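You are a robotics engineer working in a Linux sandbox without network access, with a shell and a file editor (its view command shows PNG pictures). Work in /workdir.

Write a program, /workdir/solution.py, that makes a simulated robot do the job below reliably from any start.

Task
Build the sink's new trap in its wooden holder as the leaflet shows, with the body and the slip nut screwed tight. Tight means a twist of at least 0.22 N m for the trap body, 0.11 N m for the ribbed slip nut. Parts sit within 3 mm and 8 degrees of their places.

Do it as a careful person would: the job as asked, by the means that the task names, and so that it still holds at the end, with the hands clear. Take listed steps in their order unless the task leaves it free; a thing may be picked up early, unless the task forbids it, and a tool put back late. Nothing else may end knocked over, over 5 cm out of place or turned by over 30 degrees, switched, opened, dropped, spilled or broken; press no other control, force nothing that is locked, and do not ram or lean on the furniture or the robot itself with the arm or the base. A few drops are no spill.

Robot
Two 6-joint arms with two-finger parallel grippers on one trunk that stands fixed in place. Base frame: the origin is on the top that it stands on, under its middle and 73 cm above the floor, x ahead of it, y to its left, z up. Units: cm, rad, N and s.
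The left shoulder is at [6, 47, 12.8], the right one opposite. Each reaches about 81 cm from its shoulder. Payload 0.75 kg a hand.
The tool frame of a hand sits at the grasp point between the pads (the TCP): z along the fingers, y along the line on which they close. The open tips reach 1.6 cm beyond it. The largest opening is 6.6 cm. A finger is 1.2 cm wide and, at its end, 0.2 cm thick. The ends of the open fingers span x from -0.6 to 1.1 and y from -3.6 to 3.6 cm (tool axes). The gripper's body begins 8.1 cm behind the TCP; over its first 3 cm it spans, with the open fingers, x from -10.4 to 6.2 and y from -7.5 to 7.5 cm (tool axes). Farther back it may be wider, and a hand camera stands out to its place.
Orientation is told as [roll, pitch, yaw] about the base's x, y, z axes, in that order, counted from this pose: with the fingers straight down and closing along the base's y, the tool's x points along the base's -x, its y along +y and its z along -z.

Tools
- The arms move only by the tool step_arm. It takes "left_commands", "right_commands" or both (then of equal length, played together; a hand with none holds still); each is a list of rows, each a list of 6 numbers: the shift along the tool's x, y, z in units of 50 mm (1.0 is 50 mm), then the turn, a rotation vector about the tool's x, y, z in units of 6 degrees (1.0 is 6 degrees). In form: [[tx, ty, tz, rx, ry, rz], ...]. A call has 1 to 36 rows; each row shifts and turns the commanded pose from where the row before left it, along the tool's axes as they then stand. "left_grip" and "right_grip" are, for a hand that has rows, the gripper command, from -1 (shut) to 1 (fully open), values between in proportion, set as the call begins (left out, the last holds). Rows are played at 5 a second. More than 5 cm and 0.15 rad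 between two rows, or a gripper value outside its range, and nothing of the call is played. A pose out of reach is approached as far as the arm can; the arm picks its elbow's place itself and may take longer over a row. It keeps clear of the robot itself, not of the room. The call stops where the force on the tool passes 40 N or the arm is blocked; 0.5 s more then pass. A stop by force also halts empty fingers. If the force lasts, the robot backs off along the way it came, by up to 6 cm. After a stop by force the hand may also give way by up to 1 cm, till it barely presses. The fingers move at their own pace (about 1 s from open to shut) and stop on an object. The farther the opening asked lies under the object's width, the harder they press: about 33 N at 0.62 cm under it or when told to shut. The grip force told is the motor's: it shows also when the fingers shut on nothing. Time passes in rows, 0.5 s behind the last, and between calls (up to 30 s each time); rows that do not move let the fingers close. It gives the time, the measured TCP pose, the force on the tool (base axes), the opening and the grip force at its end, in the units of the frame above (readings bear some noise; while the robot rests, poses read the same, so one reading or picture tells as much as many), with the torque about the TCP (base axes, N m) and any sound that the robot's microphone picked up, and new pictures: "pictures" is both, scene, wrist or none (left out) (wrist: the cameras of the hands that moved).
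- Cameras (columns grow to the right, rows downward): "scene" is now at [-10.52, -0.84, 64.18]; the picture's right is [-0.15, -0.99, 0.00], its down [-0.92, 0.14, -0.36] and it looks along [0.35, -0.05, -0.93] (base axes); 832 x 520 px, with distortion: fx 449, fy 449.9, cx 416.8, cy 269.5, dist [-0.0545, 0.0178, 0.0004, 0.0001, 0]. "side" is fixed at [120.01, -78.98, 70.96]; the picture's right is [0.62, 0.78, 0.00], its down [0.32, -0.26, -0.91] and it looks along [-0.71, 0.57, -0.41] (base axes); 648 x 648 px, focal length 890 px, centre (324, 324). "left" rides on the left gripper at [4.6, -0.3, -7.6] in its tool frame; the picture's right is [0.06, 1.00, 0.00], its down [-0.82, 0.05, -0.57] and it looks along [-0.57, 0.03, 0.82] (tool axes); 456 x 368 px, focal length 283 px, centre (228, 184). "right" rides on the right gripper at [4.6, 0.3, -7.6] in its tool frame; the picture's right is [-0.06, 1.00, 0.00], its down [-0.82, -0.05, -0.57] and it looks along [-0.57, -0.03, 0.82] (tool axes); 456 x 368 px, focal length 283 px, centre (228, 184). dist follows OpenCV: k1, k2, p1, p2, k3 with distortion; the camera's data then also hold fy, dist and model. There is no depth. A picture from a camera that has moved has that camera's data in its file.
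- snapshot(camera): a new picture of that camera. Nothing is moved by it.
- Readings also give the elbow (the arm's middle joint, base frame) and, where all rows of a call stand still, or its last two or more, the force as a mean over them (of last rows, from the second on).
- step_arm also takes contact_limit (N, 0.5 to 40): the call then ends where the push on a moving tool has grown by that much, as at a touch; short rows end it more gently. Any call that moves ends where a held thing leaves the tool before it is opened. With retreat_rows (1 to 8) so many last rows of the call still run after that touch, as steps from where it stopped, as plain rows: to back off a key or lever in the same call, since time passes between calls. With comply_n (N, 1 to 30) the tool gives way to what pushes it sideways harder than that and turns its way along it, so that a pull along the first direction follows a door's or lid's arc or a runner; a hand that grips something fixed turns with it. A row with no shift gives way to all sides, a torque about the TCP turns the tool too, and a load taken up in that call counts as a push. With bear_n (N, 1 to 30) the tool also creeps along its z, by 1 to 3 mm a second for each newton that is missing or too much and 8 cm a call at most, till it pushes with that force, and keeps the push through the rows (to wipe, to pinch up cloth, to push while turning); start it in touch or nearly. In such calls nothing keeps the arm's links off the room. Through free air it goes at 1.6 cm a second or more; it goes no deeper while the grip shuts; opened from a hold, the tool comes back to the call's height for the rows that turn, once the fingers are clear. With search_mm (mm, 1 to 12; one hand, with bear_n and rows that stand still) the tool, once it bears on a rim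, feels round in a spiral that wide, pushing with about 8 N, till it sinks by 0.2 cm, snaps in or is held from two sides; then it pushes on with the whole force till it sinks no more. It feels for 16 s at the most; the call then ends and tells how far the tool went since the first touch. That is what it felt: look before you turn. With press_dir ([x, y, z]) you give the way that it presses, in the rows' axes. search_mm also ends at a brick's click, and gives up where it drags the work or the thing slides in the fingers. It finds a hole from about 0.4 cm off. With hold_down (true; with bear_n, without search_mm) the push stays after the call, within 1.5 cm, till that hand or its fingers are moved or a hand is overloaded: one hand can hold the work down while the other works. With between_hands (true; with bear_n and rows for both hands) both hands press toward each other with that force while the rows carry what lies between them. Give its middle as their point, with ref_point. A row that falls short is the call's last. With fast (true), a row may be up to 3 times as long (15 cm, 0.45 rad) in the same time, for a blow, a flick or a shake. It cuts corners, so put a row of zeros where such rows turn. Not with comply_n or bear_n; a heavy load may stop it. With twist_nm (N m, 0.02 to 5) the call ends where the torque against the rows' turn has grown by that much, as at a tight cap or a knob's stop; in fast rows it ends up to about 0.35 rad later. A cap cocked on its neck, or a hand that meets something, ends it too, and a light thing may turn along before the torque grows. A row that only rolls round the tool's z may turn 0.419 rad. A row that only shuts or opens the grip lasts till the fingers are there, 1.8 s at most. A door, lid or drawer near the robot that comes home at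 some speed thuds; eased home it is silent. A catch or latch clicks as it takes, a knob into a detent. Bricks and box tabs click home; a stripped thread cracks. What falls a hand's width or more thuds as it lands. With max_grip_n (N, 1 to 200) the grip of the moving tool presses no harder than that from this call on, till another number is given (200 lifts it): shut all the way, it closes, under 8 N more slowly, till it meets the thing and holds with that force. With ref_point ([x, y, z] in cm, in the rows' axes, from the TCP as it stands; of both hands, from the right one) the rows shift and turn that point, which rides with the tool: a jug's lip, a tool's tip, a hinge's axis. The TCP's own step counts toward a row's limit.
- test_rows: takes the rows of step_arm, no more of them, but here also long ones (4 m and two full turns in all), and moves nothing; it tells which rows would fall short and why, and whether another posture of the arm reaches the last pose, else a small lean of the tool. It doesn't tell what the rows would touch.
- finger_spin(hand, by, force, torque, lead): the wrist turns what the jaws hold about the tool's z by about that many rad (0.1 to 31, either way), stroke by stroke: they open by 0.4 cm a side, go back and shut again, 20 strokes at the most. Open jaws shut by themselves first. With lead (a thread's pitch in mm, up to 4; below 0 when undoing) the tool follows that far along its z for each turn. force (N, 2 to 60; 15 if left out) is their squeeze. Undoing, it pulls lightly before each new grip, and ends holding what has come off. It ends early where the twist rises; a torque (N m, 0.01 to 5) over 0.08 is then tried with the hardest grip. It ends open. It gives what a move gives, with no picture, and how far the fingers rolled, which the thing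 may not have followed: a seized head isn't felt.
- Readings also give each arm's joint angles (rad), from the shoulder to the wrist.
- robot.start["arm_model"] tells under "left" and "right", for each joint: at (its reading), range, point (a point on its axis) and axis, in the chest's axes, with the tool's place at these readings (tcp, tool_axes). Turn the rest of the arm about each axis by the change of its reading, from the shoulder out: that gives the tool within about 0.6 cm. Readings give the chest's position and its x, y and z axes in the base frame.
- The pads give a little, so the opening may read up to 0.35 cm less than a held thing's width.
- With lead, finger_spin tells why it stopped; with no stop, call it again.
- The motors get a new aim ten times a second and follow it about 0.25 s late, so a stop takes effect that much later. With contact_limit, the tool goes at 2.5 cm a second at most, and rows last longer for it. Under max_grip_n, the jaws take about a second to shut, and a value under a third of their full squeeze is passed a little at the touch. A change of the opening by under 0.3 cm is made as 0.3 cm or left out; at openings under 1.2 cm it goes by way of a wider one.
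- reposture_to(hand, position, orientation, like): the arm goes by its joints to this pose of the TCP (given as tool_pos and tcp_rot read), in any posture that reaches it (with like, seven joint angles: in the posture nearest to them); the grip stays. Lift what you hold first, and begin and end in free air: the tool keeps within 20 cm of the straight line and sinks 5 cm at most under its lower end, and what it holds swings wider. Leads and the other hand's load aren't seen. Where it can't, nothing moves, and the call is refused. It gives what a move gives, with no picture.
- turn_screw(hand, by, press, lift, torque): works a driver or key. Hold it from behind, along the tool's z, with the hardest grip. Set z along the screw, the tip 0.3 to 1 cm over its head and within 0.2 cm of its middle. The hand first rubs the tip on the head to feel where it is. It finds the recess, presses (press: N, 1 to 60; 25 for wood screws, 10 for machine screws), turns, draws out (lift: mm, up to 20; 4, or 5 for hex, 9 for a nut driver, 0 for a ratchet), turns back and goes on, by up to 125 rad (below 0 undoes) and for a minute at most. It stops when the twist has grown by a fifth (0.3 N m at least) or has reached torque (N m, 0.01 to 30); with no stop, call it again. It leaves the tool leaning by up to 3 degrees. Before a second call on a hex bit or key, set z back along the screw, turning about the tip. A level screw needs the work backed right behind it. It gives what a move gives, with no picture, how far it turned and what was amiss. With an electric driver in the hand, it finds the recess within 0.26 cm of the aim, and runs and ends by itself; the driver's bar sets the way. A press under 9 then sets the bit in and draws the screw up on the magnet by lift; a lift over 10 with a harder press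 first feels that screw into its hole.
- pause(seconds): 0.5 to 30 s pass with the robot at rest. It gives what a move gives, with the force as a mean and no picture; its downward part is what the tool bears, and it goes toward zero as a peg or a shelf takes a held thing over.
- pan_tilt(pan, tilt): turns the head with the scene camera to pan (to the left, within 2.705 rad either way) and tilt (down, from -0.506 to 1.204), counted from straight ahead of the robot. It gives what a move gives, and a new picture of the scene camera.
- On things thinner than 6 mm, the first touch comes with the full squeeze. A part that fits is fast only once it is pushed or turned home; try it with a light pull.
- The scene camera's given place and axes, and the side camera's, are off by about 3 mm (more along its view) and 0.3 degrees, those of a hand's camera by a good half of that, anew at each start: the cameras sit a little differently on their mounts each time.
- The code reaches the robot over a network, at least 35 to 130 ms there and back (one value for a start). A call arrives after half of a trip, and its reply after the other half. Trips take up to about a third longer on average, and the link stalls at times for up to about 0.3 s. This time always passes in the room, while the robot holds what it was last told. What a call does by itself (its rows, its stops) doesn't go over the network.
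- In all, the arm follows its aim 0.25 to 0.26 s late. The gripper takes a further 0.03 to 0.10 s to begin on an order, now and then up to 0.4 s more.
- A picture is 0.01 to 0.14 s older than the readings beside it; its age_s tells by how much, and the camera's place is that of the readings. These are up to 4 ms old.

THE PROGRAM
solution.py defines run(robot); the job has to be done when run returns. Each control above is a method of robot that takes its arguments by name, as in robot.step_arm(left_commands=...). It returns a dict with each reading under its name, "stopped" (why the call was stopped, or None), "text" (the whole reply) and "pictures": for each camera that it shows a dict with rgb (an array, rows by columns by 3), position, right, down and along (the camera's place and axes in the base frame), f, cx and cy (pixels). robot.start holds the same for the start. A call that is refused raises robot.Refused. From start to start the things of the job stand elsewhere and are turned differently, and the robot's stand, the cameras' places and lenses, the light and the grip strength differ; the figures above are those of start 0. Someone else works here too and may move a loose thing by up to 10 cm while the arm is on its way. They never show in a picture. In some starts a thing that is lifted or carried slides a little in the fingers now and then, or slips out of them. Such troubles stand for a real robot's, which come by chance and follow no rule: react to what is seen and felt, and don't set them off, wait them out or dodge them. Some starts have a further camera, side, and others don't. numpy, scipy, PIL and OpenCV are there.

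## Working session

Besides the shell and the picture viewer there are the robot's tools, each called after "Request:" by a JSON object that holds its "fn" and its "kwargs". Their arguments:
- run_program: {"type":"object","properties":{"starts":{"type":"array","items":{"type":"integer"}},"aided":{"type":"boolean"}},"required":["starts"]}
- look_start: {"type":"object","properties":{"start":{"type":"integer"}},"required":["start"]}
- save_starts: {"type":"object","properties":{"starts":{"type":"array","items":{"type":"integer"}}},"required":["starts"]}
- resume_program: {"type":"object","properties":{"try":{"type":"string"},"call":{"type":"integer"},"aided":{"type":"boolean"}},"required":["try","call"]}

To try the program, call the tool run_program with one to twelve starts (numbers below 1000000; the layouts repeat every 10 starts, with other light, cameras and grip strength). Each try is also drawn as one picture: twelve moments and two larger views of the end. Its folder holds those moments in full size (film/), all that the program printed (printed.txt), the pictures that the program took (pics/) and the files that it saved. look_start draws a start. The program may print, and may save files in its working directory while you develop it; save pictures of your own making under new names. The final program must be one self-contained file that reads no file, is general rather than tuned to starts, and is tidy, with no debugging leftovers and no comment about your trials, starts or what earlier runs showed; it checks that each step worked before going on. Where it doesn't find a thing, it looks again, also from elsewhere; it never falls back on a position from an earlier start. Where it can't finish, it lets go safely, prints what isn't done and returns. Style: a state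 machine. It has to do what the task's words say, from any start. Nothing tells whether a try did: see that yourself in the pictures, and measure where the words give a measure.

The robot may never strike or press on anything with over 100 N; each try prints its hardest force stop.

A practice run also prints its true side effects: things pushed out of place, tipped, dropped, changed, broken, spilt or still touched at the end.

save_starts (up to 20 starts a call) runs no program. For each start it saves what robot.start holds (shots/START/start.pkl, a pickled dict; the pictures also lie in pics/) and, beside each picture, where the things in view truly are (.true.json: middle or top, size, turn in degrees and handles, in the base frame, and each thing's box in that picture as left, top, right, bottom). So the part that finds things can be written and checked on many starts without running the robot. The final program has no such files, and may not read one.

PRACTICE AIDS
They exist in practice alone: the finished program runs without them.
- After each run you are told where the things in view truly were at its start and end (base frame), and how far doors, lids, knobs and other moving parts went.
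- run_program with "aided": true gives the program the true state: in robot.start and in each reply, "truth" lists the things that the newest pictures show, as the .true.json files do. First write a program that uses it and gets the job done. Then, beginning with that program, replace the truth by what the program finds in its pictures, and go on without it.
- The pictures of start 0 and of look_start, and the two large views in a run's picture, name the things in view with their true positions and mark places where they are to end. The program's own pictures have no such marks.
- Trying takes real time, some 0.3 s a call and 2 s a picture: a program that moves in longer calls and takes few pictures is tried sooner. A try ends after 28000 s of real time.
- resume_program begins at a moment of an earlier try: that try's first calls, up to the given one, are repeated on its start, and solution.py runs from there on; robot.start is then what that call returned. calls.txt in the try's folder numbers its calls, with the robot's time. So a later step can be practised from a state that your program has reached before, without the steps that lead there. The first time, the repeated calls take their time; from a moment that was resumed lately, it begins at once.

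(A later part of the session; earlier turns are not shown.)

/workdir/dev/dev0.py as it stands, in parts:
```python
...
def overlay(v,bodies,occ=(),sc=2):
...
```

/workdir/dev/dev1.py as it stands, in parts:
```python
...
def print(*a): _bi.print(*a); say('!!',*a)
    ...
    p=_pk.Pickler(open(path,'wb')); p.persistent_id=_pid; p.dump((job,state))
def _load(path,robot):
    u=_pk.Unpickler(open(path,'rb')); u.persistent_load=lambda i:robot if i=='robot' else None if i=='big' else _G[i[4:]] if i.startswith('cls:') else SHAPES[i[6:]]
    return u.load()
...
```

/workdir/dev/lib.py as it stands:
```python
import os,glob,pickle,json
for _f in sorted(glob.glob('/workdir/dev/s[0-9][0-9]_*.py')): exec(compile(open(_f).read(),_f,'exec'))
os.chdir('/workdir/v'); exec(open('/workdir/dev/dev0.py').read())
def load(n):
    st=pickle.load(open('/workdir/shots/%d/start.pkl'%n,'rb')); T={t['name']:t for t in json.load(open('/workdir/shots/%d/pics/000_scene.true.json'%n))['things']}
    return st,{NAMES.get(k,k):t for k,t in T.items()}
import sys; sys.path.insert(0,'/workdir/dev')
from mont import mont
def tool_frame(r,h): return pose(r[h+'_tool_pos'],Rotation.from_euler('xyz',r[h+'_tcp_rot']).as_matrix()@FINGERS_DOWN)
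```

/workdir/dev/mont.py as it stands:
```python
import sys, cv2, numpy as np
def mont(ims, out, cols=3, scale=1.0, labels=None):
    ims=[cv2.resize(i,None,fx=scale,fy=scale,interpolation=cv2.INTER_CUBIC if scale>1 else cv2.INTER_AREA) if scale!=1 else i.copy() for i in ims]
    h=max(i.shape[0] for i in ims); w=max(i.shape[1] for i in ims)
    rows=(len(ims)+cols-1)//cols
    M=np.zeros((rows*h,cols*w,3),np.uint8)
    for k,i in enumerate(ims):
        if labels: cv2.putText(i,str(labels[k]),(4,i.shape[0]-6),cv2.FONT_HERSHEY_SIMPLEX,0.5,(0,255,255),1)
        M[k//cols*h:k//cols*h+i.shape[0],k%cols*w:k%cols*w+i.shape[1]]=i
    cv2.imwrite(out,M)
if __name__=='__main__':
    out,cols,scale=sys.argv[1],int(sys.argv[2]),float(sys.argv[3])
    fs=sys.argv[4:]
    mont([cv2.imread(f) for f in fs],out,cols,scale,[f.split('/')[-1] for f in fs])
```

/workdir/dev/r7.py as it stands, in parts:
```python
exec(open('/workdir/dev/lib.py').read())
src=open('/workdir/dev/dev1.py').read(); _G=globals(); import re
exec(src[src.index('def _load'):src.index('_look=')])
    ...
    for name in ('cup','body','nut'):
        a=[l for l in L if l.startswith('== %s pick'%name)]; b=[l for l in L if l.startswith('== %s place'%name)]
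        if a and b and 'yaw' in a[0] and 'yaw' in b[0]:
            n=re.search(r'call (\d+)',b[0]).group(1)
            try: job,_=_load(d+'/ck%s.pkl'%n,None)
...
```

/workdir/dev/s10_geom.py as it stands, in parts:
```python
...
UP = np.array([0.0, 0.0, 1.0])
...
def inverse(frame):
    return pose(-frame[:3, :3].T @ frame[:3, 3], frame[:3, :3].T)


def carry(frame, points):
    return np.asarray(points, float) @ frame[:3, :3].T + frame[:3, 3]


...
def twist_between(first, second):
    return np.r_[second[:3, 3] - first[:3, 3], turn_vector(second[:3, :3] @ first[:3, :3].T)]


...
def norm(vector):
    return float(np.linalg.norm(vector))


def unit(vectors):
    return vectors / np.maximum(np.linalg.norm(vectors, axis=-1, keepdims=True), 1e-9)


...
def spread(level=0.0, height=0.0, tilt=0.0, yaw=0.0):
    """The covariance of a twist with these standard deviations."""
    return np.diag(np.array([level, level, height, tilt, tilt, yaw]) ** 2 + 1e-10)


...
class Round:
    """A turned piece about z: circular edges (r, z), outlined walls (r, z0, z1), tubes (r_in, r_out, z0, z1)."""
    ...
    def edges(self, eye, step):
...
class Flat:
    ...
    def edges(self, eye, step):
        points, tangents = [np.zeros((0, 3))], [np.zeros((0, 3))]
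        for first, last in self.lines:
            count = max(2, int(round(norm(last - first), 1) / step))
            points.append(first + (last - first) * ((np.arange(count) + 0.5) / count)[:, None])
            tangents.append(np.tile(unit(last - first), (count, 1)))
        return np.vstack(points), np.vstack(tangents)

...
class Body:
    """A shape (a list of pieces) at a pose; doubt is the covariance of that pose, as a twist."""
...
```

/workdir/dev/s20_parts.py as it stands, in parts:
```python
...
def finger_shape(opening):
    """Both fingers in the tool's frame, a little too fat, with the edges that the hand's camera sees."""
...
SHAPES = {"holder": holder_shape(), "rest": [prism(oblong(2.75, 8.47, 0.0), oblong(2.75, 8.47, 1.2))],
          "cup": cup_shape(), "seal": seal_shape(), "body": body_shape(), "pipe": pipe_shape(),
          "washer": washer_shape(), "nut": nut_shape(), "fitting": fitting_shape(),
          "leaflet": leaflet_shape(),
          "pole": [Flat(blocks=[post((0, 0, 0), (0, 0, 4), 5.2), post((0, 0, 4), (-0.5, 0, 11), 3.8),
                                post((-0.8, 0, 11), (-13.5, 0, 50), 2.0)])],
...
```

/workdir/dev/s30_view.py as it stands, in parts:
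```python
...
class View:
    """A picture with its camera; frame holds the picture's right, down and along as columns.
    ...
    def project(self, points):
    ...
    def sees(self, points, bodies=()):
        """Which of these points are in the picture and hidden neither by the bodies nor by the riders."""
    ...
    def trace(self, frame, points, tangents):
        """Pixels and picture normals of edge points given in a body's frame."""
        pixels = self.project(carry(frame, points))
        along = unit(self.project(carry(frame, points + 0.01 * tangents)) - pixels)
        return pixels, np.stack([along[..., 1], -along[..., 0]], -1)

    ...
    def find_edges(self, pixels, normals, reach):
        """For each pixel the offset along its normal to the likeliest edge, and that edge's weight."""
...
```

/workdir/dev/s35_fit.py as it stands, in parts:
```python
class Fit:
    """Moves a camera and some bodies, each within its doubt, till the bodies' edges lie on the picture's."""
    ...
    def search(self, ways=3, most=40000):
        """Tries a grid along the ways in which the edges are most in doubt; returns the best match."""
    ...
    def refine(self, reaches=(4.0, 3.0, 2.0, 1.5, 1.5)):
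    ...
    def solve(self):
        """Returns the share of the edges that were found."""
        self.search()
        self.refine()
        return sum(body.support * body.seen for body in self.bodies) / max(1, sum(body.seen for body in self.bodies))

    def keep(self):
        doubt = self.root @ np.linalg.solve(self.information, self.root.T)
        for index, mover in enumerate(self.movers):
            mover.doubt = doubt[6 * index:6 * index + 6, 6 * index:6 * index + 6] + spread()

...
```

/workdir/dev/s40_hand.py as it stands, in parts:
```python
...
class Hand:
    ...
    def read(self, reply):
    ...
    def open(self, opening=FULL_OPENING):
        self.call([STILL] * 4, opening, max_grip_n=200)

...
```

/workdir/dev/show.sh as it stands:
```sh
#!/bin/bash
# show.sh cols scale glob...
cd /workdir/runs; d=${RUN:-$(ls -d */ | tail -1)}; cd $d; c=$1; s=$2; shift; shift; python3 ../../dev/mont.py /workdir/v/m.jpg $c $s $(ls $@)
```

```bash
cd /workdir/runs; awk '/== nut pick/{f=1} f' 041_start107/log.txt | grep -v "rise\|roll " | head -48 | cut -c1-290; echo ....;  awk '/== fitting choose/{f=1} f' 041_start107/log.txt | grep -v "rise\|roll \|move" | head -24 | cut -c1-220
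```

```text
== nut pick call 262 t 399 real 549 cpu 27 left est [ 5.75 26.61 -0.  ] 0.0deg true [5.7, 27.2] z0.0 yaw 89.0 tilt 0
   look 48 l holder 0.71/222 rest 0.60/20 nut 0.88/250 cup 0.61/33 seal 0.69/26 body 0.63/71 | d 2.1mm 0.4deg 0.2s
      lower [-0.3 -0.3 -0.8] mm F1.5 
   look 49 l holder 0.83/184 rest 0.58/19 nut 0.88/311 cup 0.79/33 seal 0.58/26 body 0.60/30 | d 0.6mm 0.1deg 0.2s
      lower [ 0.1 -0.1  0.9] mm F1.7 
   look 50 l holder 0.83/150 rest 0.60/15 nut 0.89/356 cup 0.68/34 seal 0.67/33 body 1.00/12 | d 0.6mm 0.1deg 0.2s
      shut w5.02
   look 51 l [nut 0.85/330 at [ 0.42 -0.01  2.34] ax [-19.3   0.6]] holder 0.73/196 rest 0.75/20 cup 0.67/33 seal 0.69/26 body 0.76/71 | d 0.7mm 0.2deg 0.3s
== nut place call 278 t 421 real 574 cpu 28 left  true [5.8, 27.3] z6.5 yaw 90.0 tilt 0
   look 52 l [nut 0.84/329 at [ 0.42 -0.01  2.34] ax [-19.4   0.5]] holder 0.94/31 body 0.71/55 pipe 0.64/78 washer 0.56/45 | d 1.7mm 0.2deg 0.3s
      lower [ 0.3 -0.1 -2.2] mm F2.4 
   look 53 l [nut 0.85/332 at [ 0.42 -0.01  2.34] ax [-19.4   0.4]] holder 0.97/35 body 0.74/89 pipe 0.63/41 washer 0.50/103 | d 0.1mm 0.1deg 0.2s
      land (0.0 0.1 53.1|2) (-0.1 0.5 50.6|2) (-0.5 0.1 50.2|0) (0.7 0.6 47.9|2) (0.5 0.7 42.5|1) (0.4 0.3 38.6|2) (0.4 -0.1 35.5|2) (0.1 0.4 29.8|2) (0.2 0.1 26.2|0) (0.2 1.1 19.7|2) (-0.2 0.4 16.4|2) (0.8 -0.4 14.6|3) (0.1 -1.0 10.2|5) (-0.3 -1.4 10.0|9)
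   look 54 l [nut 0.57/330 at [ 0.42 -0.01  2.35] ax [-19.5   0.5]] holder 0.95/59 body 0.55/170 pipe 0.46/143 washer 0.59/17 | d 1.2mm 0.1deg 0.2s
!! setback while at place (nut): it sticks 10.5 mm above its seat
== nut recover call 301 t 448 real 621 cpu 29 left  true [14.0, -5.1] z13.1 yaw 108.0 tilt 1
== nut place call 302 t 451 real 625 cpu 29 left  true [13.8, -4.8] z20.8 yaw 108.0 tilt 1
   look 55 l [nut 0.86/329 at [ 0.42 -0.01  2.34] ax [-19.4   0.5]] holder 0.67/24 body 0.76/54 pipe 0.62/74 washer 0.60/47 | d 0.1mm 0.0deg 0.2s
      lower [ 0.6  0.  -1. ] mm F-2.8 
   look 56 l [nut 0.88/330 at [ 0.42 -0.01  2.34] ax [-19.4   0.5]] holder 1.00/30 body 0.68/72 pipe 0.69/45 washer 0.61/93 | d 0.3mm 0.1deg 0.2s
      land (2.7 -1.4 62.6|1) (1.7 -0.7 57.9|2) (1.0 0.3 51.5|2) (0.9 -0.4 50.8|2) (0.8 0.3 47.1|3) (0.4 0.7 41.8|2) (0.2 -0.3 38.1|2) (0.8 -1.1 35.9|6) (1.3 -1.4 35.4|8)
   look 57 l [nut 0.90/331 at [ 0.43 -0.01  2.34] ax [-19.4   0.4]] holder 0.92/39 body 0.80/124 pipe 0.64/85 washer 0.65/110 | d 0.6mm 0.1deg 0.3s
!! setback while at place (nut): it sticks 35.4 mm above its seat
== nut recover call 319 t 466 real 651 cpu 30 left  true [14.1, -5.3] z15.6 yaw 108.0 tilt 1
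== nut place call 320 t 468 real 655 cpu 30 left  true [14.0, -5.4] z19.9 yaw 109.0 tilt 1
   look 58 l [nut 0.85/330 at [ 0.43 -0.01  2.34] ax [-19.4   0.5]] holder 0.96/24 body 0.69/52 pipe 0.62/80 washer 0.58/43 | d 0.2mm 0.0deg 0.2s
      lower [ 0.5 -0.5 -2.2] mm F1.9 
   look 59 l [nut 0.87/331 at [ 0.42 -0.01  2.34] ax [-19.4   0.5]] holder 0.92/36 body 0.73/88 pipe 0.51/43 washer 0.66/105 | d 0.4mm 0.0deg 0.2s
      land (1.4 0.9 44.9|1) (1.9 1.0 38.5|2) (0.6 0.6 35.9|2) (0.6 0.1 32.1|2) (-0.4 0.5 27.0|2) (-0.7 0.0 23.1|1) (-0.8 0.0 19.6|0) (0.9 0.4 15.9|2) (0.3 -0.1 10.8|2) (-0.2 0.1 4.6|1) (-0.5 0.3 2.0|2) (-0.8 0.2 0.5|3) (-0.6 -0.8 0.5|5) (-0.6 -1.3 0.5|7)
== nut regrip call 345 t 495 real 698 cpu 31 left  true [14.0, -5.1] z12.1 yaw 108.0 tilt 0
   look 60 r holder 0.83/104 cup 1.00/11 seal 0.92/24 body 0.68/68 pipe 0.37/86 nut 0.83/149 | d 1.0mm 0.4deg 0.5s
      lower [ 0.5 -1.1 -0.4] mm F2.2 
   look 61 r holder 0.90/106 cup 0.90/21 seal 0.60/35 body 0.80/94 pipe 0.66/151 nut 0.69/243 | d 0.2mm 0.2deg 0.2s
      lower [ 0.4  0.3 -0.4] mm F2.0 
      shut w5.05
== nut screw call 361 t 534 real 735 cpu 32 right  true [14.0, -5.0] z12.1 yaw 108.0 tilt 0
== nut regrip call 365 t 543 real 759 cpu 32 right  true [13.9, -5.1] z11.9 yaw -167.0 tilt 1
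   look 62 r holder 0.93/110 cup 0.82/22 seal 0.61/36 body 0.79/95 pipe 0.70/162 nut 0.65/252 | d 0.5mm 0.3deg 0.3s
      lower [0.2 0.6 0.7] mm F1.9 
      shut w5.05
== nut screw call 374 t 558 real 776 cpu 33 right  true [14.0, -5.0] z11.9 yaw -167.0 tilt 0
== nut regrip call 378 t 567 real 800 cpu 33 right  true [14.0, -5.1] z11.6 yaw -82.0 tilt 1
   look 63 r holder 0.90/113 cup 0.84/25 seal 0.56/39 body 0.81/99 pipe 0.71/164 nut 0.71/254 | d 0.5mm 0.1deg 0.3s
      lower [ 0.2 -0.1  0.3] mm F2.3 
      shut w5.09
== nut screw call 387 t 581 real 815 cpu 33 right  true [14.0, -5.1] z11.6 yaw -82.0 tilt 0
== nut regrip call 391 t 591 real 836 cpu 33 right  true [13.9, -5.0] z11.4 yaw 4.0 tilt 0
   look 64 r holder 0.90/114 cup 0.93/29 seal 0.70/40 body 0.75/112 pipe 0.65/172 nut 0.74/258 | d 0.4mm 0.3deg 0.4s
....
== fitting choose call 424 t 648 real 951 cpu 35 right est [ 0.04  0.02 11.18] 0.2deg true [14.0, -5.0] z11.2 yaw 84.0 tilt 0
== fitting pick call 427 t 660 real 965 cpu 35 left est [24.58 17.95  0.  ] 0.0deg true [24.6, 18.7] z0.0 yaw 140.0 tilt 0
   look 67 l holder 0.43/14 fitting 0.97/96 | d 2.7mm 0.1deg 0.1s
      lower [-1.1 -0.4 -1.5] mm F2.4 
   look 68 l fitting 0.04/188 | d 0.0mm 0.0deg 0.1s
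!! setback while at pick (fitting): it is not where it was seen
== fitting recover call 436 t 672 real 982 cpu 35 left  true [16.7, 24.3] z0.0 yaw 140.0 tilt 0
== fitting choose call 437 t 674 real 983 cpu 35 left est [ 0.04  0.02 11.18] 0.2deg true [14.0, -5.0] z11.2 yaw 84.0 tilt 0
== fitting find call 437 t 674 real 983 cpu 35 left  true [16.7, 24.3] z0.0 yaw 140.0 tilt 0
      scan 69 ['fitting'] -> holder [14.  -5.7 -0. ] 0.00 rest [ 15.  -29.8   0. ] 0.00 fitting [16.7 23.5  0. ] 0.61 1.3s
== fitting choose call 439 t 678 real 991 cpu 37 left est [ 0.04  0.02 11.18] 0.2deg true [14.0, -5.0] z11.2 yaw 84.0 tilt 0
== fitting pick call 440 t 678 real 993 cpu 37 left est [16.68 23.52  0.  ] 0.0deg true [16.7, 24.3] z0.0 yaw 140.0 tilt 0
   look 70 l holder 0.75/114 cup 0.57/21 seal 0.52/21 body 0.79/48 nut 0.63/35 fitting 0.92/108 | d 0.5mm 0.4deg 0.2s
      lower [ 0.2  0.8 -0.8] mm F1.2 
   look 71 l holder 0.78/109 cup 0.72/18 seal 0.65/17 body 0.70/47 nut 0.42/12 fitting 0.88/185 | d 0.5mm 0.1deg 0.3s
      lower [ 0.  -0.1  0. ] mm F2.3 
   look 72 l holder 0.87/97 cup 0.68/19 seal 0.65/20 body 0.89/18 fitting 0.85/248 | d 0.3mm 0.1deg 0.2s
      shut w5.43
   look 73 l [fitting 0.84/235 at [1.37 0.02 4.01] ax [-19.7   0.1]] holder 0.70/90 cup 0.38/8 seal 0.00/9 body 0.75/32 nut 0.90/10 | d 0.4mm 0.1deg 0.3s
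== fitting place call 455 t 701 real 1022 cpu 38 left  true [16.6, 24.3] z6.4 yaw 140.0 tilt 0
   look 74 l [fitting 0.88/235 at [1.39 0.02 4.  ] ax [-19.8   0.2]] holder 0.92/12 body 0.42/12 pipe 0.68/76 nut 0.64/33 | d 1.3mm 0.1deg 0.2s
      lower [-0.2  0.3  0.2] mm F0.8 
   look 75 l [fitting 0.86/235 at [1.38 0.02 4.  ] ax [-19.7   0.1]] holder 0.96/23 body 0.46/24 pipe 0.60/80 nut 0.65/66 | d 0.3mm 0.1deg 0.2s
      land (-0.1 -0.1 20.5|2) (0.3 -0.2 18.3|1) (0.1 -0.3 15.8|2) (0.1 -0.4 13.0|2) (0.1 -0.3 10.3|0) (0.1 -0.3 7.8|1) (0.6 -0.2 4.7|2) (0.6 0.2 1.7|2) (0.4 0.2 -0.2|3) (0.3 -0.2 -0.3|3) (0.2 -0.4 -0.3|4) (0.0 -0.5 -0.3|
```

```bash
cd /workdir/runs; awk '/== pipe choose/{f=1} f' 041_start109/log.txt | grep -v "rise\|roll " | head -48 | cut -c1-220; ls 041_start109 | grep scan
```

```text
== pipe choose call 170 t 262 real 398 cpu 18 right est [-0.02 -0.01  5.61] 0.0deg true [14.5, -6.2] z5.6 yaw -69.0 tilt 0
      mount True [ 4.64 -0.2  -7.67]
   look 30 l holder 0.35/278 rest 1.00/46 cup 0.69/59 seal 0.73/60 body 0.83/215 | d 8.0mm 1.6deg 1.0s
   look 31 l holder 0.57/315 fitting 0.20/74 nut 0.25/44 cup 0.83/69 seal 0.64/73 body 0.67/296 | d 5.0mm 0.3deg 0.4s
   look 32 l holder 0.76/288 rest 0.65/66 fitting 0.69/45 cup 0.82/67 seal 0.67/66 body 0.78/281 | d 0.7mm 0.4deg 0.3s
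   look 33 l holder 0.58/309 fitting 0.81/85 nut 0.50/16 cup 0.77/61 seal 0.73/63 body 0.74/197 | d 1.6mm 0.2deg 0.3s
== pipe pick call 185 t 290 real 428 cpu 21 left est [18.8  20.08 -0.  ] 0.0deg true [19.0, 20.2] z0.0 yaw 0.0 tilt 0
   look 34 l holder 0.75/106 fitting 0.76/78 pipe 0.43/129 nut 0.79/139 cup 0.65/17 seal 0.62/13 body 0.82/40 | d 1.7mm 0.3deg 0.3s
!! setback while at pick (pipe): it is not where it was seen
== pipe recover call 188 t 295 real 433 cpu 21 left  true [19.0, 20.2] z0.0 yaw 0.0 tilt 0
== pipe choose call 189 t 296 real 434 cpu 21 left est [ 0.03 -0.    5.59] 0.5deg true [14.5, -6.2] z5.6 yaw -69.0 tilt 0
== pipe find call 189 t 296 real 434 cpu 21 left  true [19.0, 20.2] z0.0 yaw 0.0 tilt 0
      scan 35 ['pipe'] -> holder [14.1 -5.2 -0. ] 0.75 rest [  4.8 -26.    0. ] 0.00 2.5s
      scan 36 ['pipe'] -> holder [14.1 -5.2 -0. ] 0.75 rest [  4.8 -26.    0. ] 0.00 2.0s
      scan 37 ['pipe'] -> holder [14.1 -5.2 -0. ] 0.75 rest [  4.8 -26.    0. ] 0.00 2.3s
!! setback while at find (pipe): it is not found
== pipe recover call 193 t 309 real 451 cpu 29 left  true [19.0, 20.2] z0.0 yaw 0.0 tilt 0
== pipe choose call 194 t 312 real 453 cpu 29 left est [ 0.03 -0.    5.59] 0.5deg true [14.5, -6.2] z5.6 yaw -69.0 tilt 0
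== pipe find call 194 t 312 real 453 cpu 29 left  true [19.0, 20.2] z0.0 yaw 0.0 tilt 0
      scan 38 ['pipe'] -> holder [14.1 -5.2 -0. ] 0.75 rest [  4.8 -26.    0. ] 0.00 pipe [18.9 20.1  0. ] 0.79 1.2s
== pipe choose call 195 t 314 real 457 cpu 30 left est [ 0.03 -0.    5.59] 0.5deg true [14.5, -6.2] z5.6 yaw -69.0 tilt 0
== pipe pick call 196 t 314 real 458 cpu 30 left est [18.89 20.08  0.  ] 0.0deg true [19.0, 20.2] z0.0 yaw 0.0 tilt 0
   look 39 l holder 0.78/96 fitting 0.77/78 nut 0.82/140 cup 0.69/13 seal 0.56/9 body 0.83/35 pipe 0.51/113 | d 0.8mm 0.2deg 0.2s
      lower [-0.2 -0.5  1.1] mm F1.9 
   look 40 l holder 0.77/106 fitting 0.72/80 nut 0.82/149 cup 0.75/16 seal 0.45/11 body 0.71/35 pipe 0.60/160 | d 0.4mm 0.1deg 0.2s
      lower [-0.   1.4 -1.5] mm F1.7 
   look 41 l holder 0.83/110 fitting 0.67/78 nut 0.86/156 cup 0.62/16 pipe 0.59/198 | d 0.3mm 0.1deg 0.1s
      shut w3.06
   look 42 l [pipe 0.57/149 at [ 1.07 -0.01  6.27] ax [-9.4  0.1]] fitting 0.76/78 body 0.00/14 | d 0.1mm 0.0deg 0.1s
== pipe place call 211 t 336 real 474 cpu 31 left  true [19.0, 20.2] z6.4 yaw 1.0 tilt 0
   look 43 l [pipe 0.50/150 at [ 1.07 -0.02  6.28] ax [-9.4  0.1]] holder 0.73/88 rest 0.10/20 fitting 0.79/77 body 0.83/95 | d 1.6mm 0.4deg 0.2s
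      lower [-0.3  0.3  0.5] mm F0.7 
   look 44 l [pipe 0.55/150 at [1.09 0.04 6.27] ax [-9.5 -0.3]] holder 0.69/90 fitting 0.78/85 seal 0.33/9 body 0.73/117 | d 0.4mm 0.0deg 0.2s
      land (0.5 0.2 28.8|-1) (0.4 0.1 27.1|2) (0.6 -0.4 25.4|2) (0.5 -0.3 23.3|2) (0.8 0.2 18.4|2) (0.5 0.7 14.0|1) (0.5 -0.1 10.6|2) (0.4 0.2 4.4|2) (0.1 0.0 2.2|1) (-0.1 -0.6 0.6|5) (-0.1 -0.5 0.5|6)
== pipe check call 229 t 356 real 504 cpu 32 left  true [14.0, -5.1] z10.2 yaw -8.0 tilt 0
   look 45 l holder 0.94/64 rest 0.40/10 fitting 0.79/76 body 0.64/89 pipe 0.64/126 | d 0.5mm 0.1deg 0.3s
== washer choose call 232 t 359 real 508 cpu 32 left est [ 0.05 -0.03 10.25] 0.4deg true [14.0, -5.1] z10.2 yaw -8.0 tilt 0
== washer pick call 233 t 359 real 509 cpu 32 left est [ 8.28 22.75  0.  ] 0.0deg true [8.5, 23.0] z0.0 yaw -15.0 tilt 0
   look 46 l holder 0.84/261 rest 0.80/45 washer 0.63/174 fitting 0.68/44 cup 0.70/44 seal 0.83/30 body 0.65/17 | d 2.6mm 0.3deg 0.2s
      lower [ 0.6 -0.4  0.4] mm F2.5 
   look 47 l holder 0.87/241 rest 0.62/13 washer 0.57/220 fitting 0.62/21 cup 0.65/20 | d 0.2mm 0.1deg 0.1s
      lower [ 0.1 -0.2  0.2] mm F2.2 
   look 48 l holder 0.88/124 washer 0.50/278 | d 0.2mm 0.1deg 0.1s
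      shut w4.01
   look 49 l [washer 0.56/263 at [0.42 0.01 1.68] ax [-10.2   0.9]] holder 0.82/255 rest 0.82/45 cup 0.61/44 seal 0.83/30 body 0.53/19 | d 0.4mm 0.1deg 0.2s
== washer place call 248 t 382 real 531 cpu 33 left  true [8.7, 23.0] z6.6 yaw -15.0 tilt 1
   look 50 l [washer 0.52/267 at [0.41 0.03 1.67] ax [-8.5  0.8]] holder 0.85/68 rest 0.67/21 fitting 0.79/47 body 0.70/80 pipe 0.65/113 | d 0.7mm 0.2deg 0.2s
      lower [-0.6  0.  -3.1] mm F1.7 
o001_scan.jpg
o035_scan.jpg
o036_scan.jpg
o037_scan.jpg
o038_scan.jpg
```

```bash
cd /workdir/dev; RUN=041_start109 ./show.sh 2 0.8 'o034*' 'o043*' 'o030*' 'o048*'
```

```text
(no output)
```

View /workdir/v/m.jpg

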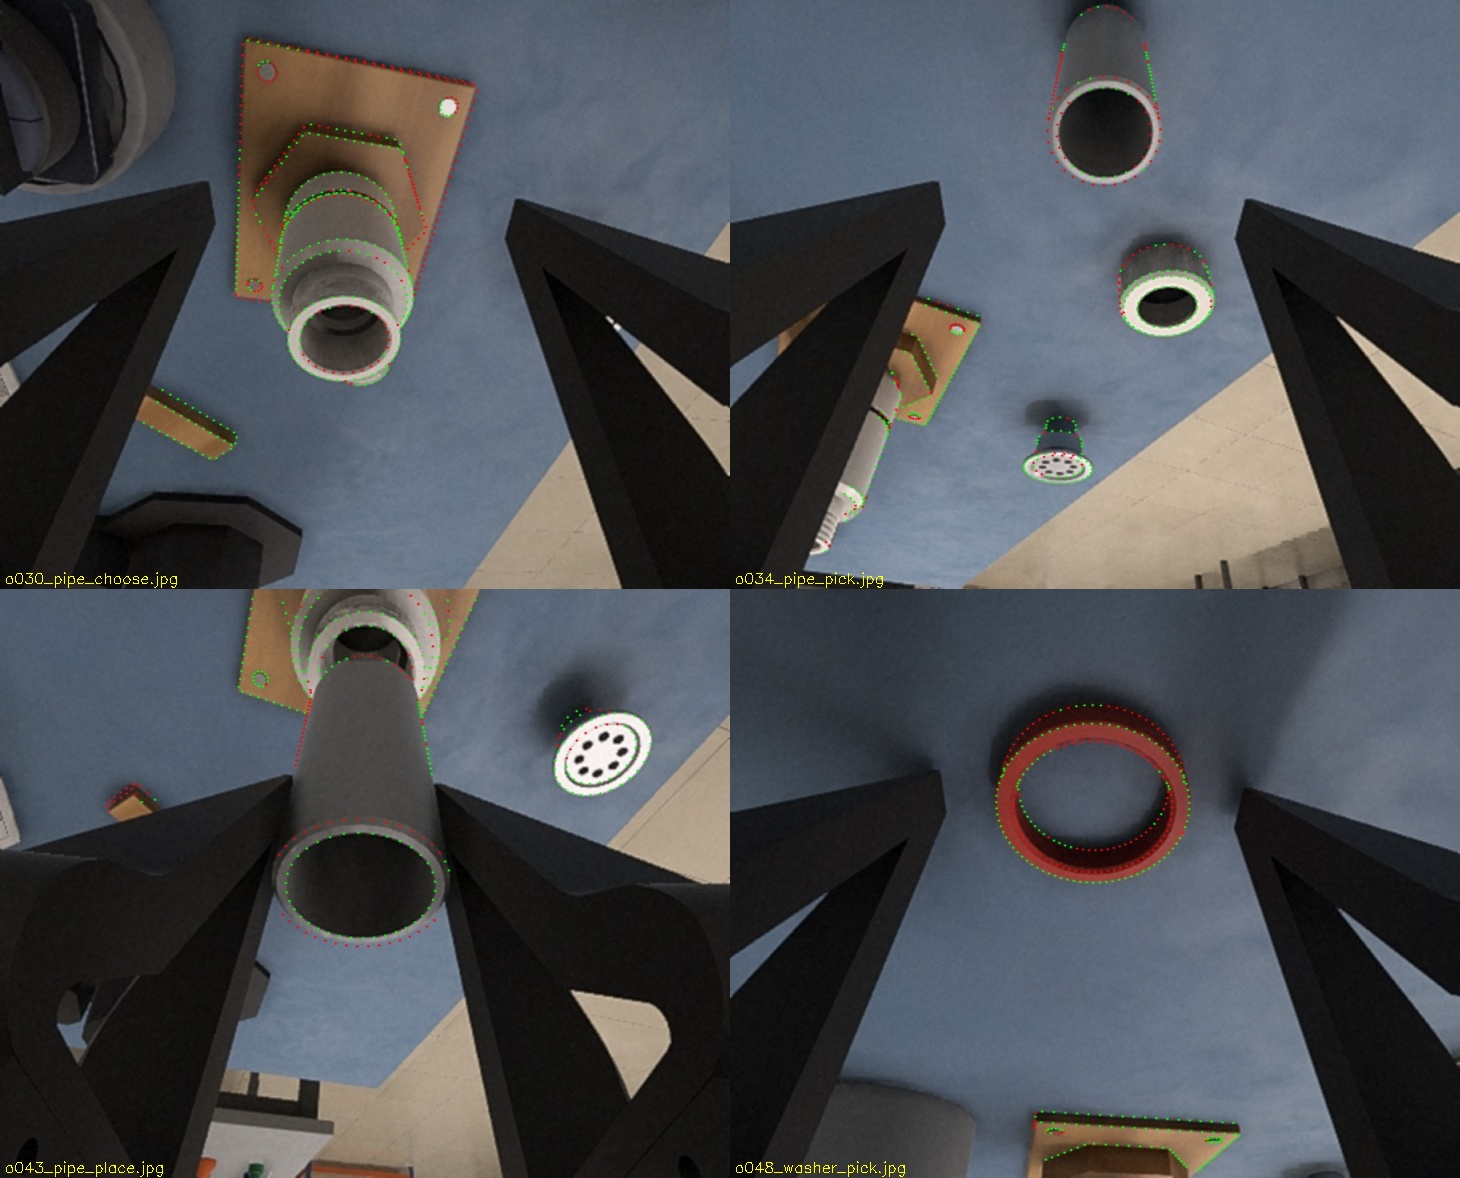

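```bash
cd /workdir/runs; python3 - <<'E'
import glob,cv2,re,numpy as np
ims=[]
for d in ['039_start103','039_start105','039_start106','041_start100','041_start107','041_start108','041_start109','037_start1']:
    o=sorted(glob.glob(d+'/o*_pipe_pick.jpg'))
    im=cv2.imread(o[-2]); im=im[60:560,230:690].copy(); cv2.putText(im,d,(5,20),0,0.6,(0,255,255),1); ims.append(im)
cv2.imwrite('/workdir/v/m.jpg',np.vstack([np.hstack(ims[:4]),np.hstack(ims[4:])]))
E
```

```text
(no output)
```

View /workdir/v/m.jpg

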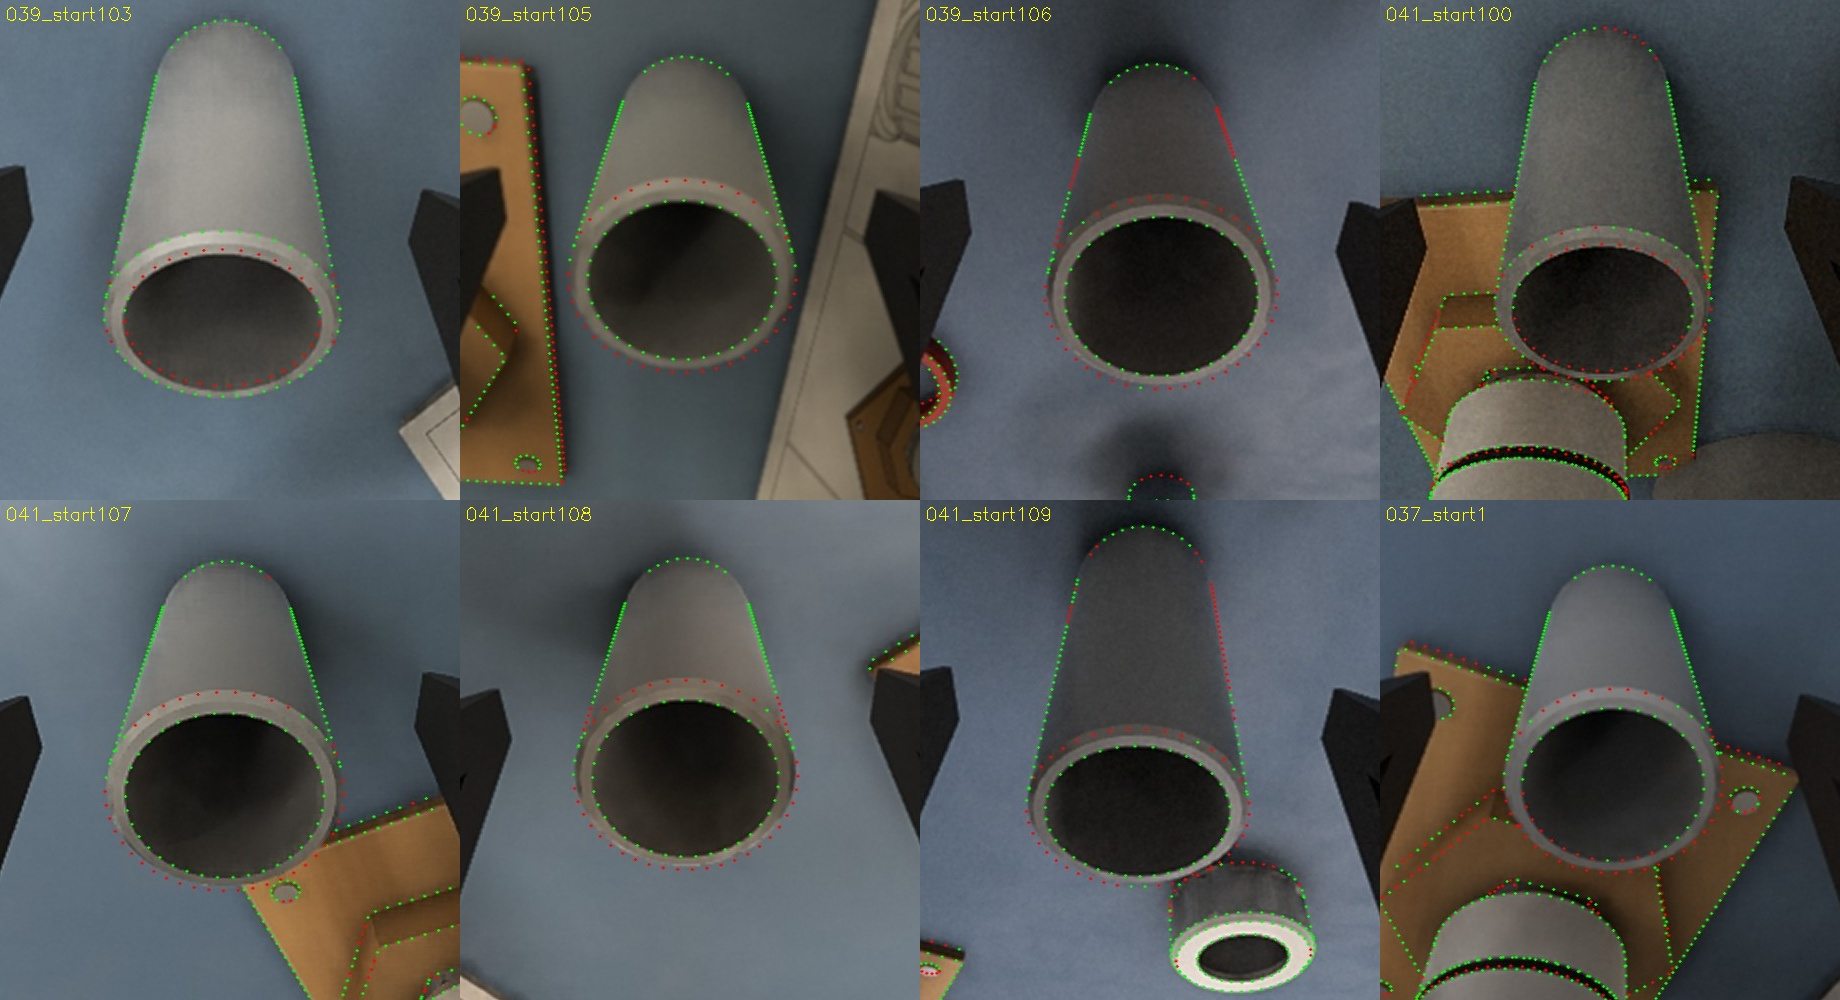

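```bash
cd /workdir/dev; cat dims.py | head -70; ls ../runs/041_start109/pics | head -12; grep -n "snapshot\|pan_tilt" ../runs/041_start109/calls.txt | head
```

```text
from lib import *
def load():
    out=[]
    for s in (0,3,6,7):
        s,Bs,Vs=pickle.load(open(f'/workdir/v/views{s}b.pkl','rb'))
        out.append((dict(Bs),Vs))
    return out
def mkview(x):
    h,fr,f0,r,rgb,focal,centre,dist,occ=x
    v=View(dict(right=fr[:3,0],down=fr[:3,1],along=fr[:3,2],position=fr[:3,3],f=focal[0],fy=focal[1],cx=centre[0]+.5,cy=centre[1]+.5,dist=dist,rgb=rgb))
    v.riders=[Body('f',[finger_shape(6.6)[1]],inverse(fr)@o) for o in occ]
    return v
def gather(name,far=24):
    out=[]
    for Bs,Vs in load():
        for x in Vs:
            if x[0]=='scene': continue
            fr=x[1]; c=Bs[name][:3,3]+UP; l=(c-fr[:3,3])@fr[:3,:3]
            if 5<l[2] and norm(l)<far and abs(l[0]/l[2])<0.65 and abs(l[1]/l[2])<0.5:
                out.append((mkview(x),Bs[name],[Body(n,SHAPES[n],f) for n,f in Bs.items() if n!=name]))
    return out
def fitdims(data,shape,p,reaches=(3,3,2,2,1.5,1.5),own=(.04,.015,.002,.02)):
    keys=list(p); x=np.array([p[k] for k in keys]); x0=x.copy()
    mk=lambda x:shape(**dict(zip(keys,x)))
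    for reach in reaches:
        A=np.eye(len(x))/0.2**2; b=(x0-x)/0.2**2; sup=[]
        for v,fr,others in data:
            B=Body('b',mk(x),fr,spread(*own)); F=Fit(v,[B],others)
            if not F.bodies: continue
            v.doubt=spread(); F.refine((reach,reach)); sup.append(B.support)
            eye=carry(inverse(B.frame),v.eye); step=4*norm(eye)/283
            def pts(x):
                e=[pc.edges(eye,step) for pc in mk(x)]; return np.vstack([a for a,_ in e]),np.vstack([t for _,t in e])
            P,T=pts(x); W=carry(B.frame,P); keep=v.shows(W)&(np.abs((unit(W-v.eye)*(T@B.frame[:3,:3].T)).sum(1))<0.96)
            for o in [B]+others: keep&=~o.hides(W,v.eye)
            for o in v.riders: keep&=~o.hides(carry(inverse(v.frame),W),np.zeros(3))
            if keep.sum()<20: continue
            px,n=v.trace(B.frame,P[keep],T[keep]); o,w=v.find_edges(px,n,reach); w=w/(1+(o/(.3*reach))**2)**2/.64
            G=v.pull(W[keep],n); Jp=[]
            for e in np.eye(len(x)):
                for d in (1e-4,-1e-4):
                    Q=pts(x+d*e)[0]
                    if len(Q)==len(P): break
                Jp.append((((Q-P)[keep]@B.frame[:3,:3].T)*G).sum(1)/d)
            Jp=np.array(Jp).T; Jc=np.c_[G,np.cross(W[keep]-B.frame[:3,3],G)]
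            Pi=np.linalg.inv(spread(*own)); Hc=Jc.T@(Jc*w[:,None])+Pi; gc=Jc.T@(w*o)+Pi@twist_between(B.frame,fr); C=Jp.T@(Jc*w[:,None])
            A+=Jp.T@(Jp*w[:,None])-C@np.linalg.solve(Hc,C.T); b+=Jp.T@(w*o)-C@np.linalg.solve(Hc,gc)
        x=x+np.linalg.solve(A,b)
    print(len(sup),'views support %.2f'%np.mean(sup),' '.join('%s=%.3f(%.3f)'%t for t in zip(keys,x,np.sqrt(np.diag(np.linalg.inv(A))))))
    return mk(x)
def gallery(data,pieces,n=4,size=110):
    ims=[]
    for v,fr,others in sorted(data,key=lambda d:norm(d[0].eye-d[1][:3,3]))[:2*n:2]:
        B=Body('b',pieces,fr,spread(.04,.015,.002,.02)); Fit(v,[B],others).refine((2,1.5))
        c=v.project(fr[:3,3]+UP*1.5).astype(int); im=cv2.copyMakeBorder(overlay(v,[B],others,3),600,600,600,600,0); h=size*3//2
        ims.append(im[c[1]*3+600-h:c[1]*3+600+h,c[0]*3+600-h:c[0]*3+600+h])
    return ims
if __name__=='__main__':
    ims=[]
    d=gather('seal'); ims+=gallery(d,fitdims(d,lambda ri,ro,h:[Round(rims=[(ri,h),(ro,h),(ri,0),(ro,0)],tubes=[(ri,ro,0,h)])],dict(ri=2.5,ro=2.85,h=.4)),size=125)
    d=gather('nut'); ims+=gallery(d,fitdims(d,lambda ri,ro,R,z,rb,h:[Round(rims=[(ri,h),(ro,h),(R,z),(rb,0)],walls=[(R,0,z)],tubes=[(ri,ro,0,h),(ri+.05,R-.03,0,z)])],dict(ri=1.645,ro=2.4,R=2.56,z=2.25,rb=2.56,h=2.4)),size=125)
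    d=gather('fitting'); ims+=gallery(d,fitdims(d,lambda R,z,r2,z2,rs,rm,zs:[Round(rims=[(R,z),(r2,z2),(rs,0),(rm,zs)],walls=[(rs,0,zs),(rm,zs,2.9)],tubes=[(0,rs,0,zs+.1),(0,rm,zs,3.6),(0,2.3,3.25,3.6),(0,R,3.6,min(z,z2))])],dict(R=2.78,z=3.8,r2=2.0,z2=3.85,rs=1.27,rm=1.87,zs=1.55)),size=125)
    mont(ims,'/workdir/v/a.png',4)
000_left.json
000_left.png
000_right.json
000_right.png
000_scene.json
000_scene.png
000_side.json
000_side.png
001_scene.json
001_scene.png
005_scene.json
005_scene.png
1:1 1.3 s pan_tilt
4:4 9.2 s pan_tilt
5:5 18.7 s snapshot
8:8 23.2 s snapshot
11:11 26.6 s snapshot
14:14 32.0 s snapshot
19:19 36.8 s snapshot
21:21 38.6 s snapshot
26:26 45.6 s snapshot
30:30 50.9 s snapshot
```

```bash
cd /workdir/dev; ls ../runs/041_start109/pics | grep png | head -14 | tr '\n' ' '; cat > dm.py <<'E'
exec(open('/workdir/dev/lib.py').read())
src=open('/workdir/dev/dev1.py').read(); _G=globals(); import re
exec(src[src.index('def _load'):src.index('_look=')])
def loadpic(p):
    d=json.load(open(p.replace('.png','.json'))); d['rgb']=cv2.imread(p)[:,:,::-1]; return d
def gather(name):
    out=[]
    for d in sorted(glob.glob('/workdir/runs/0[34]*')):
        if not os.path.exists(d+'/log.txt') or d[14:17]<'037': continue
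        b=[l for l in open(d+'/log.txt') if l.startswith('== %s place'%name)]
        if not b: continue
        n=int(re.search(r'call (\d+)',b[0]).group(1)); job,_=_load(d+'/ck%d.pkl'%n,None); h=job.hand
        k=sum('snapshot' in l for l in open(d+'/calls.txt').read().split('\n')[:n])
        pics=[p for p in sorted(glob.glob(d+'/pics/*.png')) if 'scene' not in p and '000_' not in p][:k][-4:]
        vs=[View(loadpic(p)) for p in pics]; g=vs[2].frame
        for i,v in enumerate(vs):
            part=(v.frame if i==3 else g)@inverse(h.mount)@h.held.frame
            op=h.opening if i==3 else 1.4 if name=='seal' else 6.6
            v.riders=[Body('f',[finger_shape(op)[1]],inverse(h.mount))]
            B=Body(name,SHAPES[name],part,spread(.25,.25,.03,.05)); Fit(v,[B]).solve()
            if B.support>0.35: out.append((v,B.frame,[]))
    return out
def fitdims(data,shape,p,reaches=(3,3,2,2,1.5,1.5),own=(.1,.06,.01,.03),prior=0.1):
    keys=list(p); x=np.array([p[k] for k in keys]); x0=x.copy()
    mk=lambda x:shape(**dict(zip(keys,x)))
    for reach in reaches:
        A=np.eye(len(x))/prior**2; b=(x0-x)/prior**2; sup=[]
        for v,fr,others in data:
            B=Body('b',mk(x),fr,spread(*own)); F=Fit(v,[B],others)
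            if not F.bodies: continue
            F.refine((reach,reach)); sup.append(B.support)
            eye=carry(inverse(B.frame),v.eye); step=4*norm(eye)/283
            def pts(x):
                e=[pc.edges(eye,step) for pc in mk(x)]; return np.vstack([a for a,_ in e]),np.vstack([t for _,t in e])
            P,T=pts(x); W=carry(B.frame,P); keep=v.sees(W,[B])&(np.abs((unit(W-v.eye)*(T@B.frame[:3,:3].T)).sum(1))<0.96)
            if keep.sum()<20: continue
            px,n=v.trace(B.frame,P[keep],T[keep]); o,w=v.find_edges(px,n,reach); w=w/(1+(o/(.3*reach))**2)**2/.64
            G=np.stack([((v.project(W[keep]+1e-3*a)-px)*n).sum(1) for a in np.eye(3)],-1)*1e3; Jp=[]
            for e in np.eye(len(x)):
                for d in (1e-4,-1e-4):
                    Q=pts(x+d*e)[0]
                    if len(Q)==len(P): break
                Jp.append((((Q-P)[keep]@B.frame[:3,:3].T)*G).sum(1)/d)
            Jp=np.array(Jp).T; Jc=np.c_[G,np.cross(W[keep]-B.frame[:3,3],G)]
            Pi=np.linalg.inv(spread(*own)); Hc=Jc.T@(Jc*w[:,None])+Pi; gc=Jc.T@(w*o)+Pi@twist_between(B.frame,fr); C=Jp.T@(Jc*w[:,None])
            A+=Jp.T@(Jp*w[:,None])-C@np.linalg.solve(Hc,C.T); b+=Jp.T@(w*o)-C@np.linalg.solve(Hc,gc)
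        x=x+np.linalg.solve(A,b)
    print(len(sup),'views support %.2f min %.2f'%(np.mean(sup),min(sup)),' '.join('%s=%.3f(%.3f)'%t for t in zip(keys,x,np.sqrt(np.diag(np.linalg.inv(A))))))
    return mk(x)
def score(data,pieces):
    s=[]
    for v,fr,o in data:
        B=Body('b',pieces,fr,spread(.1,.06,.01,.03)); Fit(v,[B],o).solve(); s.append(B.support)
    return 'mean %.2f min %.2f p10 %.2f'%(np.mean(s),min(s),np.percentile(s,10))
def gallery(data,pieces,idx,size=100,mid=1.5):
    ims=[]
    for v,fr,others in [data[i] for i in idx]:
        B=Body('b',pieces,fr,spread(.1,.06,.01,.03)); Fit(v,[B],others).solve()
        c=v.project(carry(fr,UP*mid)).astype(int); im=cv2.copyMakeBorder(overlay(v,[B],others,3),600,600,600,600,0); h=size*3//2
        ims.append(im[c[1]*3+600-h:c[1]*3+600+h,c[0]*3+600-h:c[0]*3+600+h])
    return ims
E
cat > dm1.py <<'E'
exec(open('/workdir/dev/dm.py').read())
d=gather('pipe'); print(len(d),score(d,SHAPES['pipe']))
for sh,p in ((lambda ri,rt,R,rf,zf:[Round(rims=[(ri,7.5),(rt,7.5),(rf,zf)],walls=[(R,.2,7.3)],tubes=[(ri,rt,0,7.5),(ri,R,.2,7.3)])],dict(ri=1.32,rt=1.48,R=1.58,rf=1.55,zf=0.05)),
             (lambda ri,R,rf,zf:[Round(rims=[(ri,7.5),(rf,zf)],walls=[(R,.2,7.3)],tubes=[(ri,1.48,0,7.5),(ri,R,.2,7.3)])],dict(ri=1.32,R=1.58,rf=1.55,zf=0.05)),
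             (lambda ri,R,rf,zf,rc,zc:[Round(rims=[(ri,7.5),(rf,zf),(rc,zc)],walls=[(R,.2,7.3)],tubes=[(ri,1.48,0,7.5),(ri,R,.2,7.3)])],dict(ri=1.32,R=1.58,rf=1.55,zf=0.05,rc=1.58,zc=7.35))):
    m=fitdims(d,sh,p); print(score(d,m))
ims=gallery(d,m,range(2,len(d),7),150,6)[:4]
d=gather('washer'); print(len(d),score(d,SHAPES['washer']))
m=fitdims(d,lambda ri,ro,rb,rib,h:[Round(rims=[(ri,h),(ro,h),(rb,0),(rib,0)],tubes=[(max(ri,rib),min(ro,rb),0,h)])],dict(ri=1.68,ro=2.03,rb=2.02,rib=1.68,h=.8)); print(score(d,m))
ims+=gallery(d,m,range(2,len(d),7),150,.4)[:4]
mont(ims,'/workdir/v/m.jpg',4)
E
python3 dm1.py
```

```text
000_left.png 000_right.png 000_scene.png 000_side.png 001_scene.png 005_scene.png 006_right.png 010_right.png 014_right.png 018_right.png 023_right.png 026_right.png 032_right.png 037_right.png 36 mean 0.72 min 0.54 p10 0.61
36 views support 0.86 min 0.40 ri=1.337(0.002) rt=1.498(0.002) R=1.600(0.002) rf=1.598(0.004) zf=0.138(0.026)
mean 0.88 min 0.48 p10 0.80
36 views support 0.93 min 0.58 ri=1.336(0.002) R=1.599(0.002) rf=1.597(0.004) zf=0.138(0.026)
mean 0.93 min 0.58 p10 0.83
36 views support 0.85 min 0.52 ri=1.334(0.002) R=1.597(0.002) rf=1.596(0.004) zf=0.180(0.026) rc=1.592(0.002) zc=7.395(0.003)
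mean 0.89 min 0.54 p10 0.79
36 mean 0.62 min 0.47 p10 0.52
36 views support 0.67 min 0.54 ri=1.707(0.002) ro=2.032(0.002) rb=2.046(0.003) rib=1.679(0.003) h=0.765(0.005)
mean 0.68 min 0.53 p10 0.60
```

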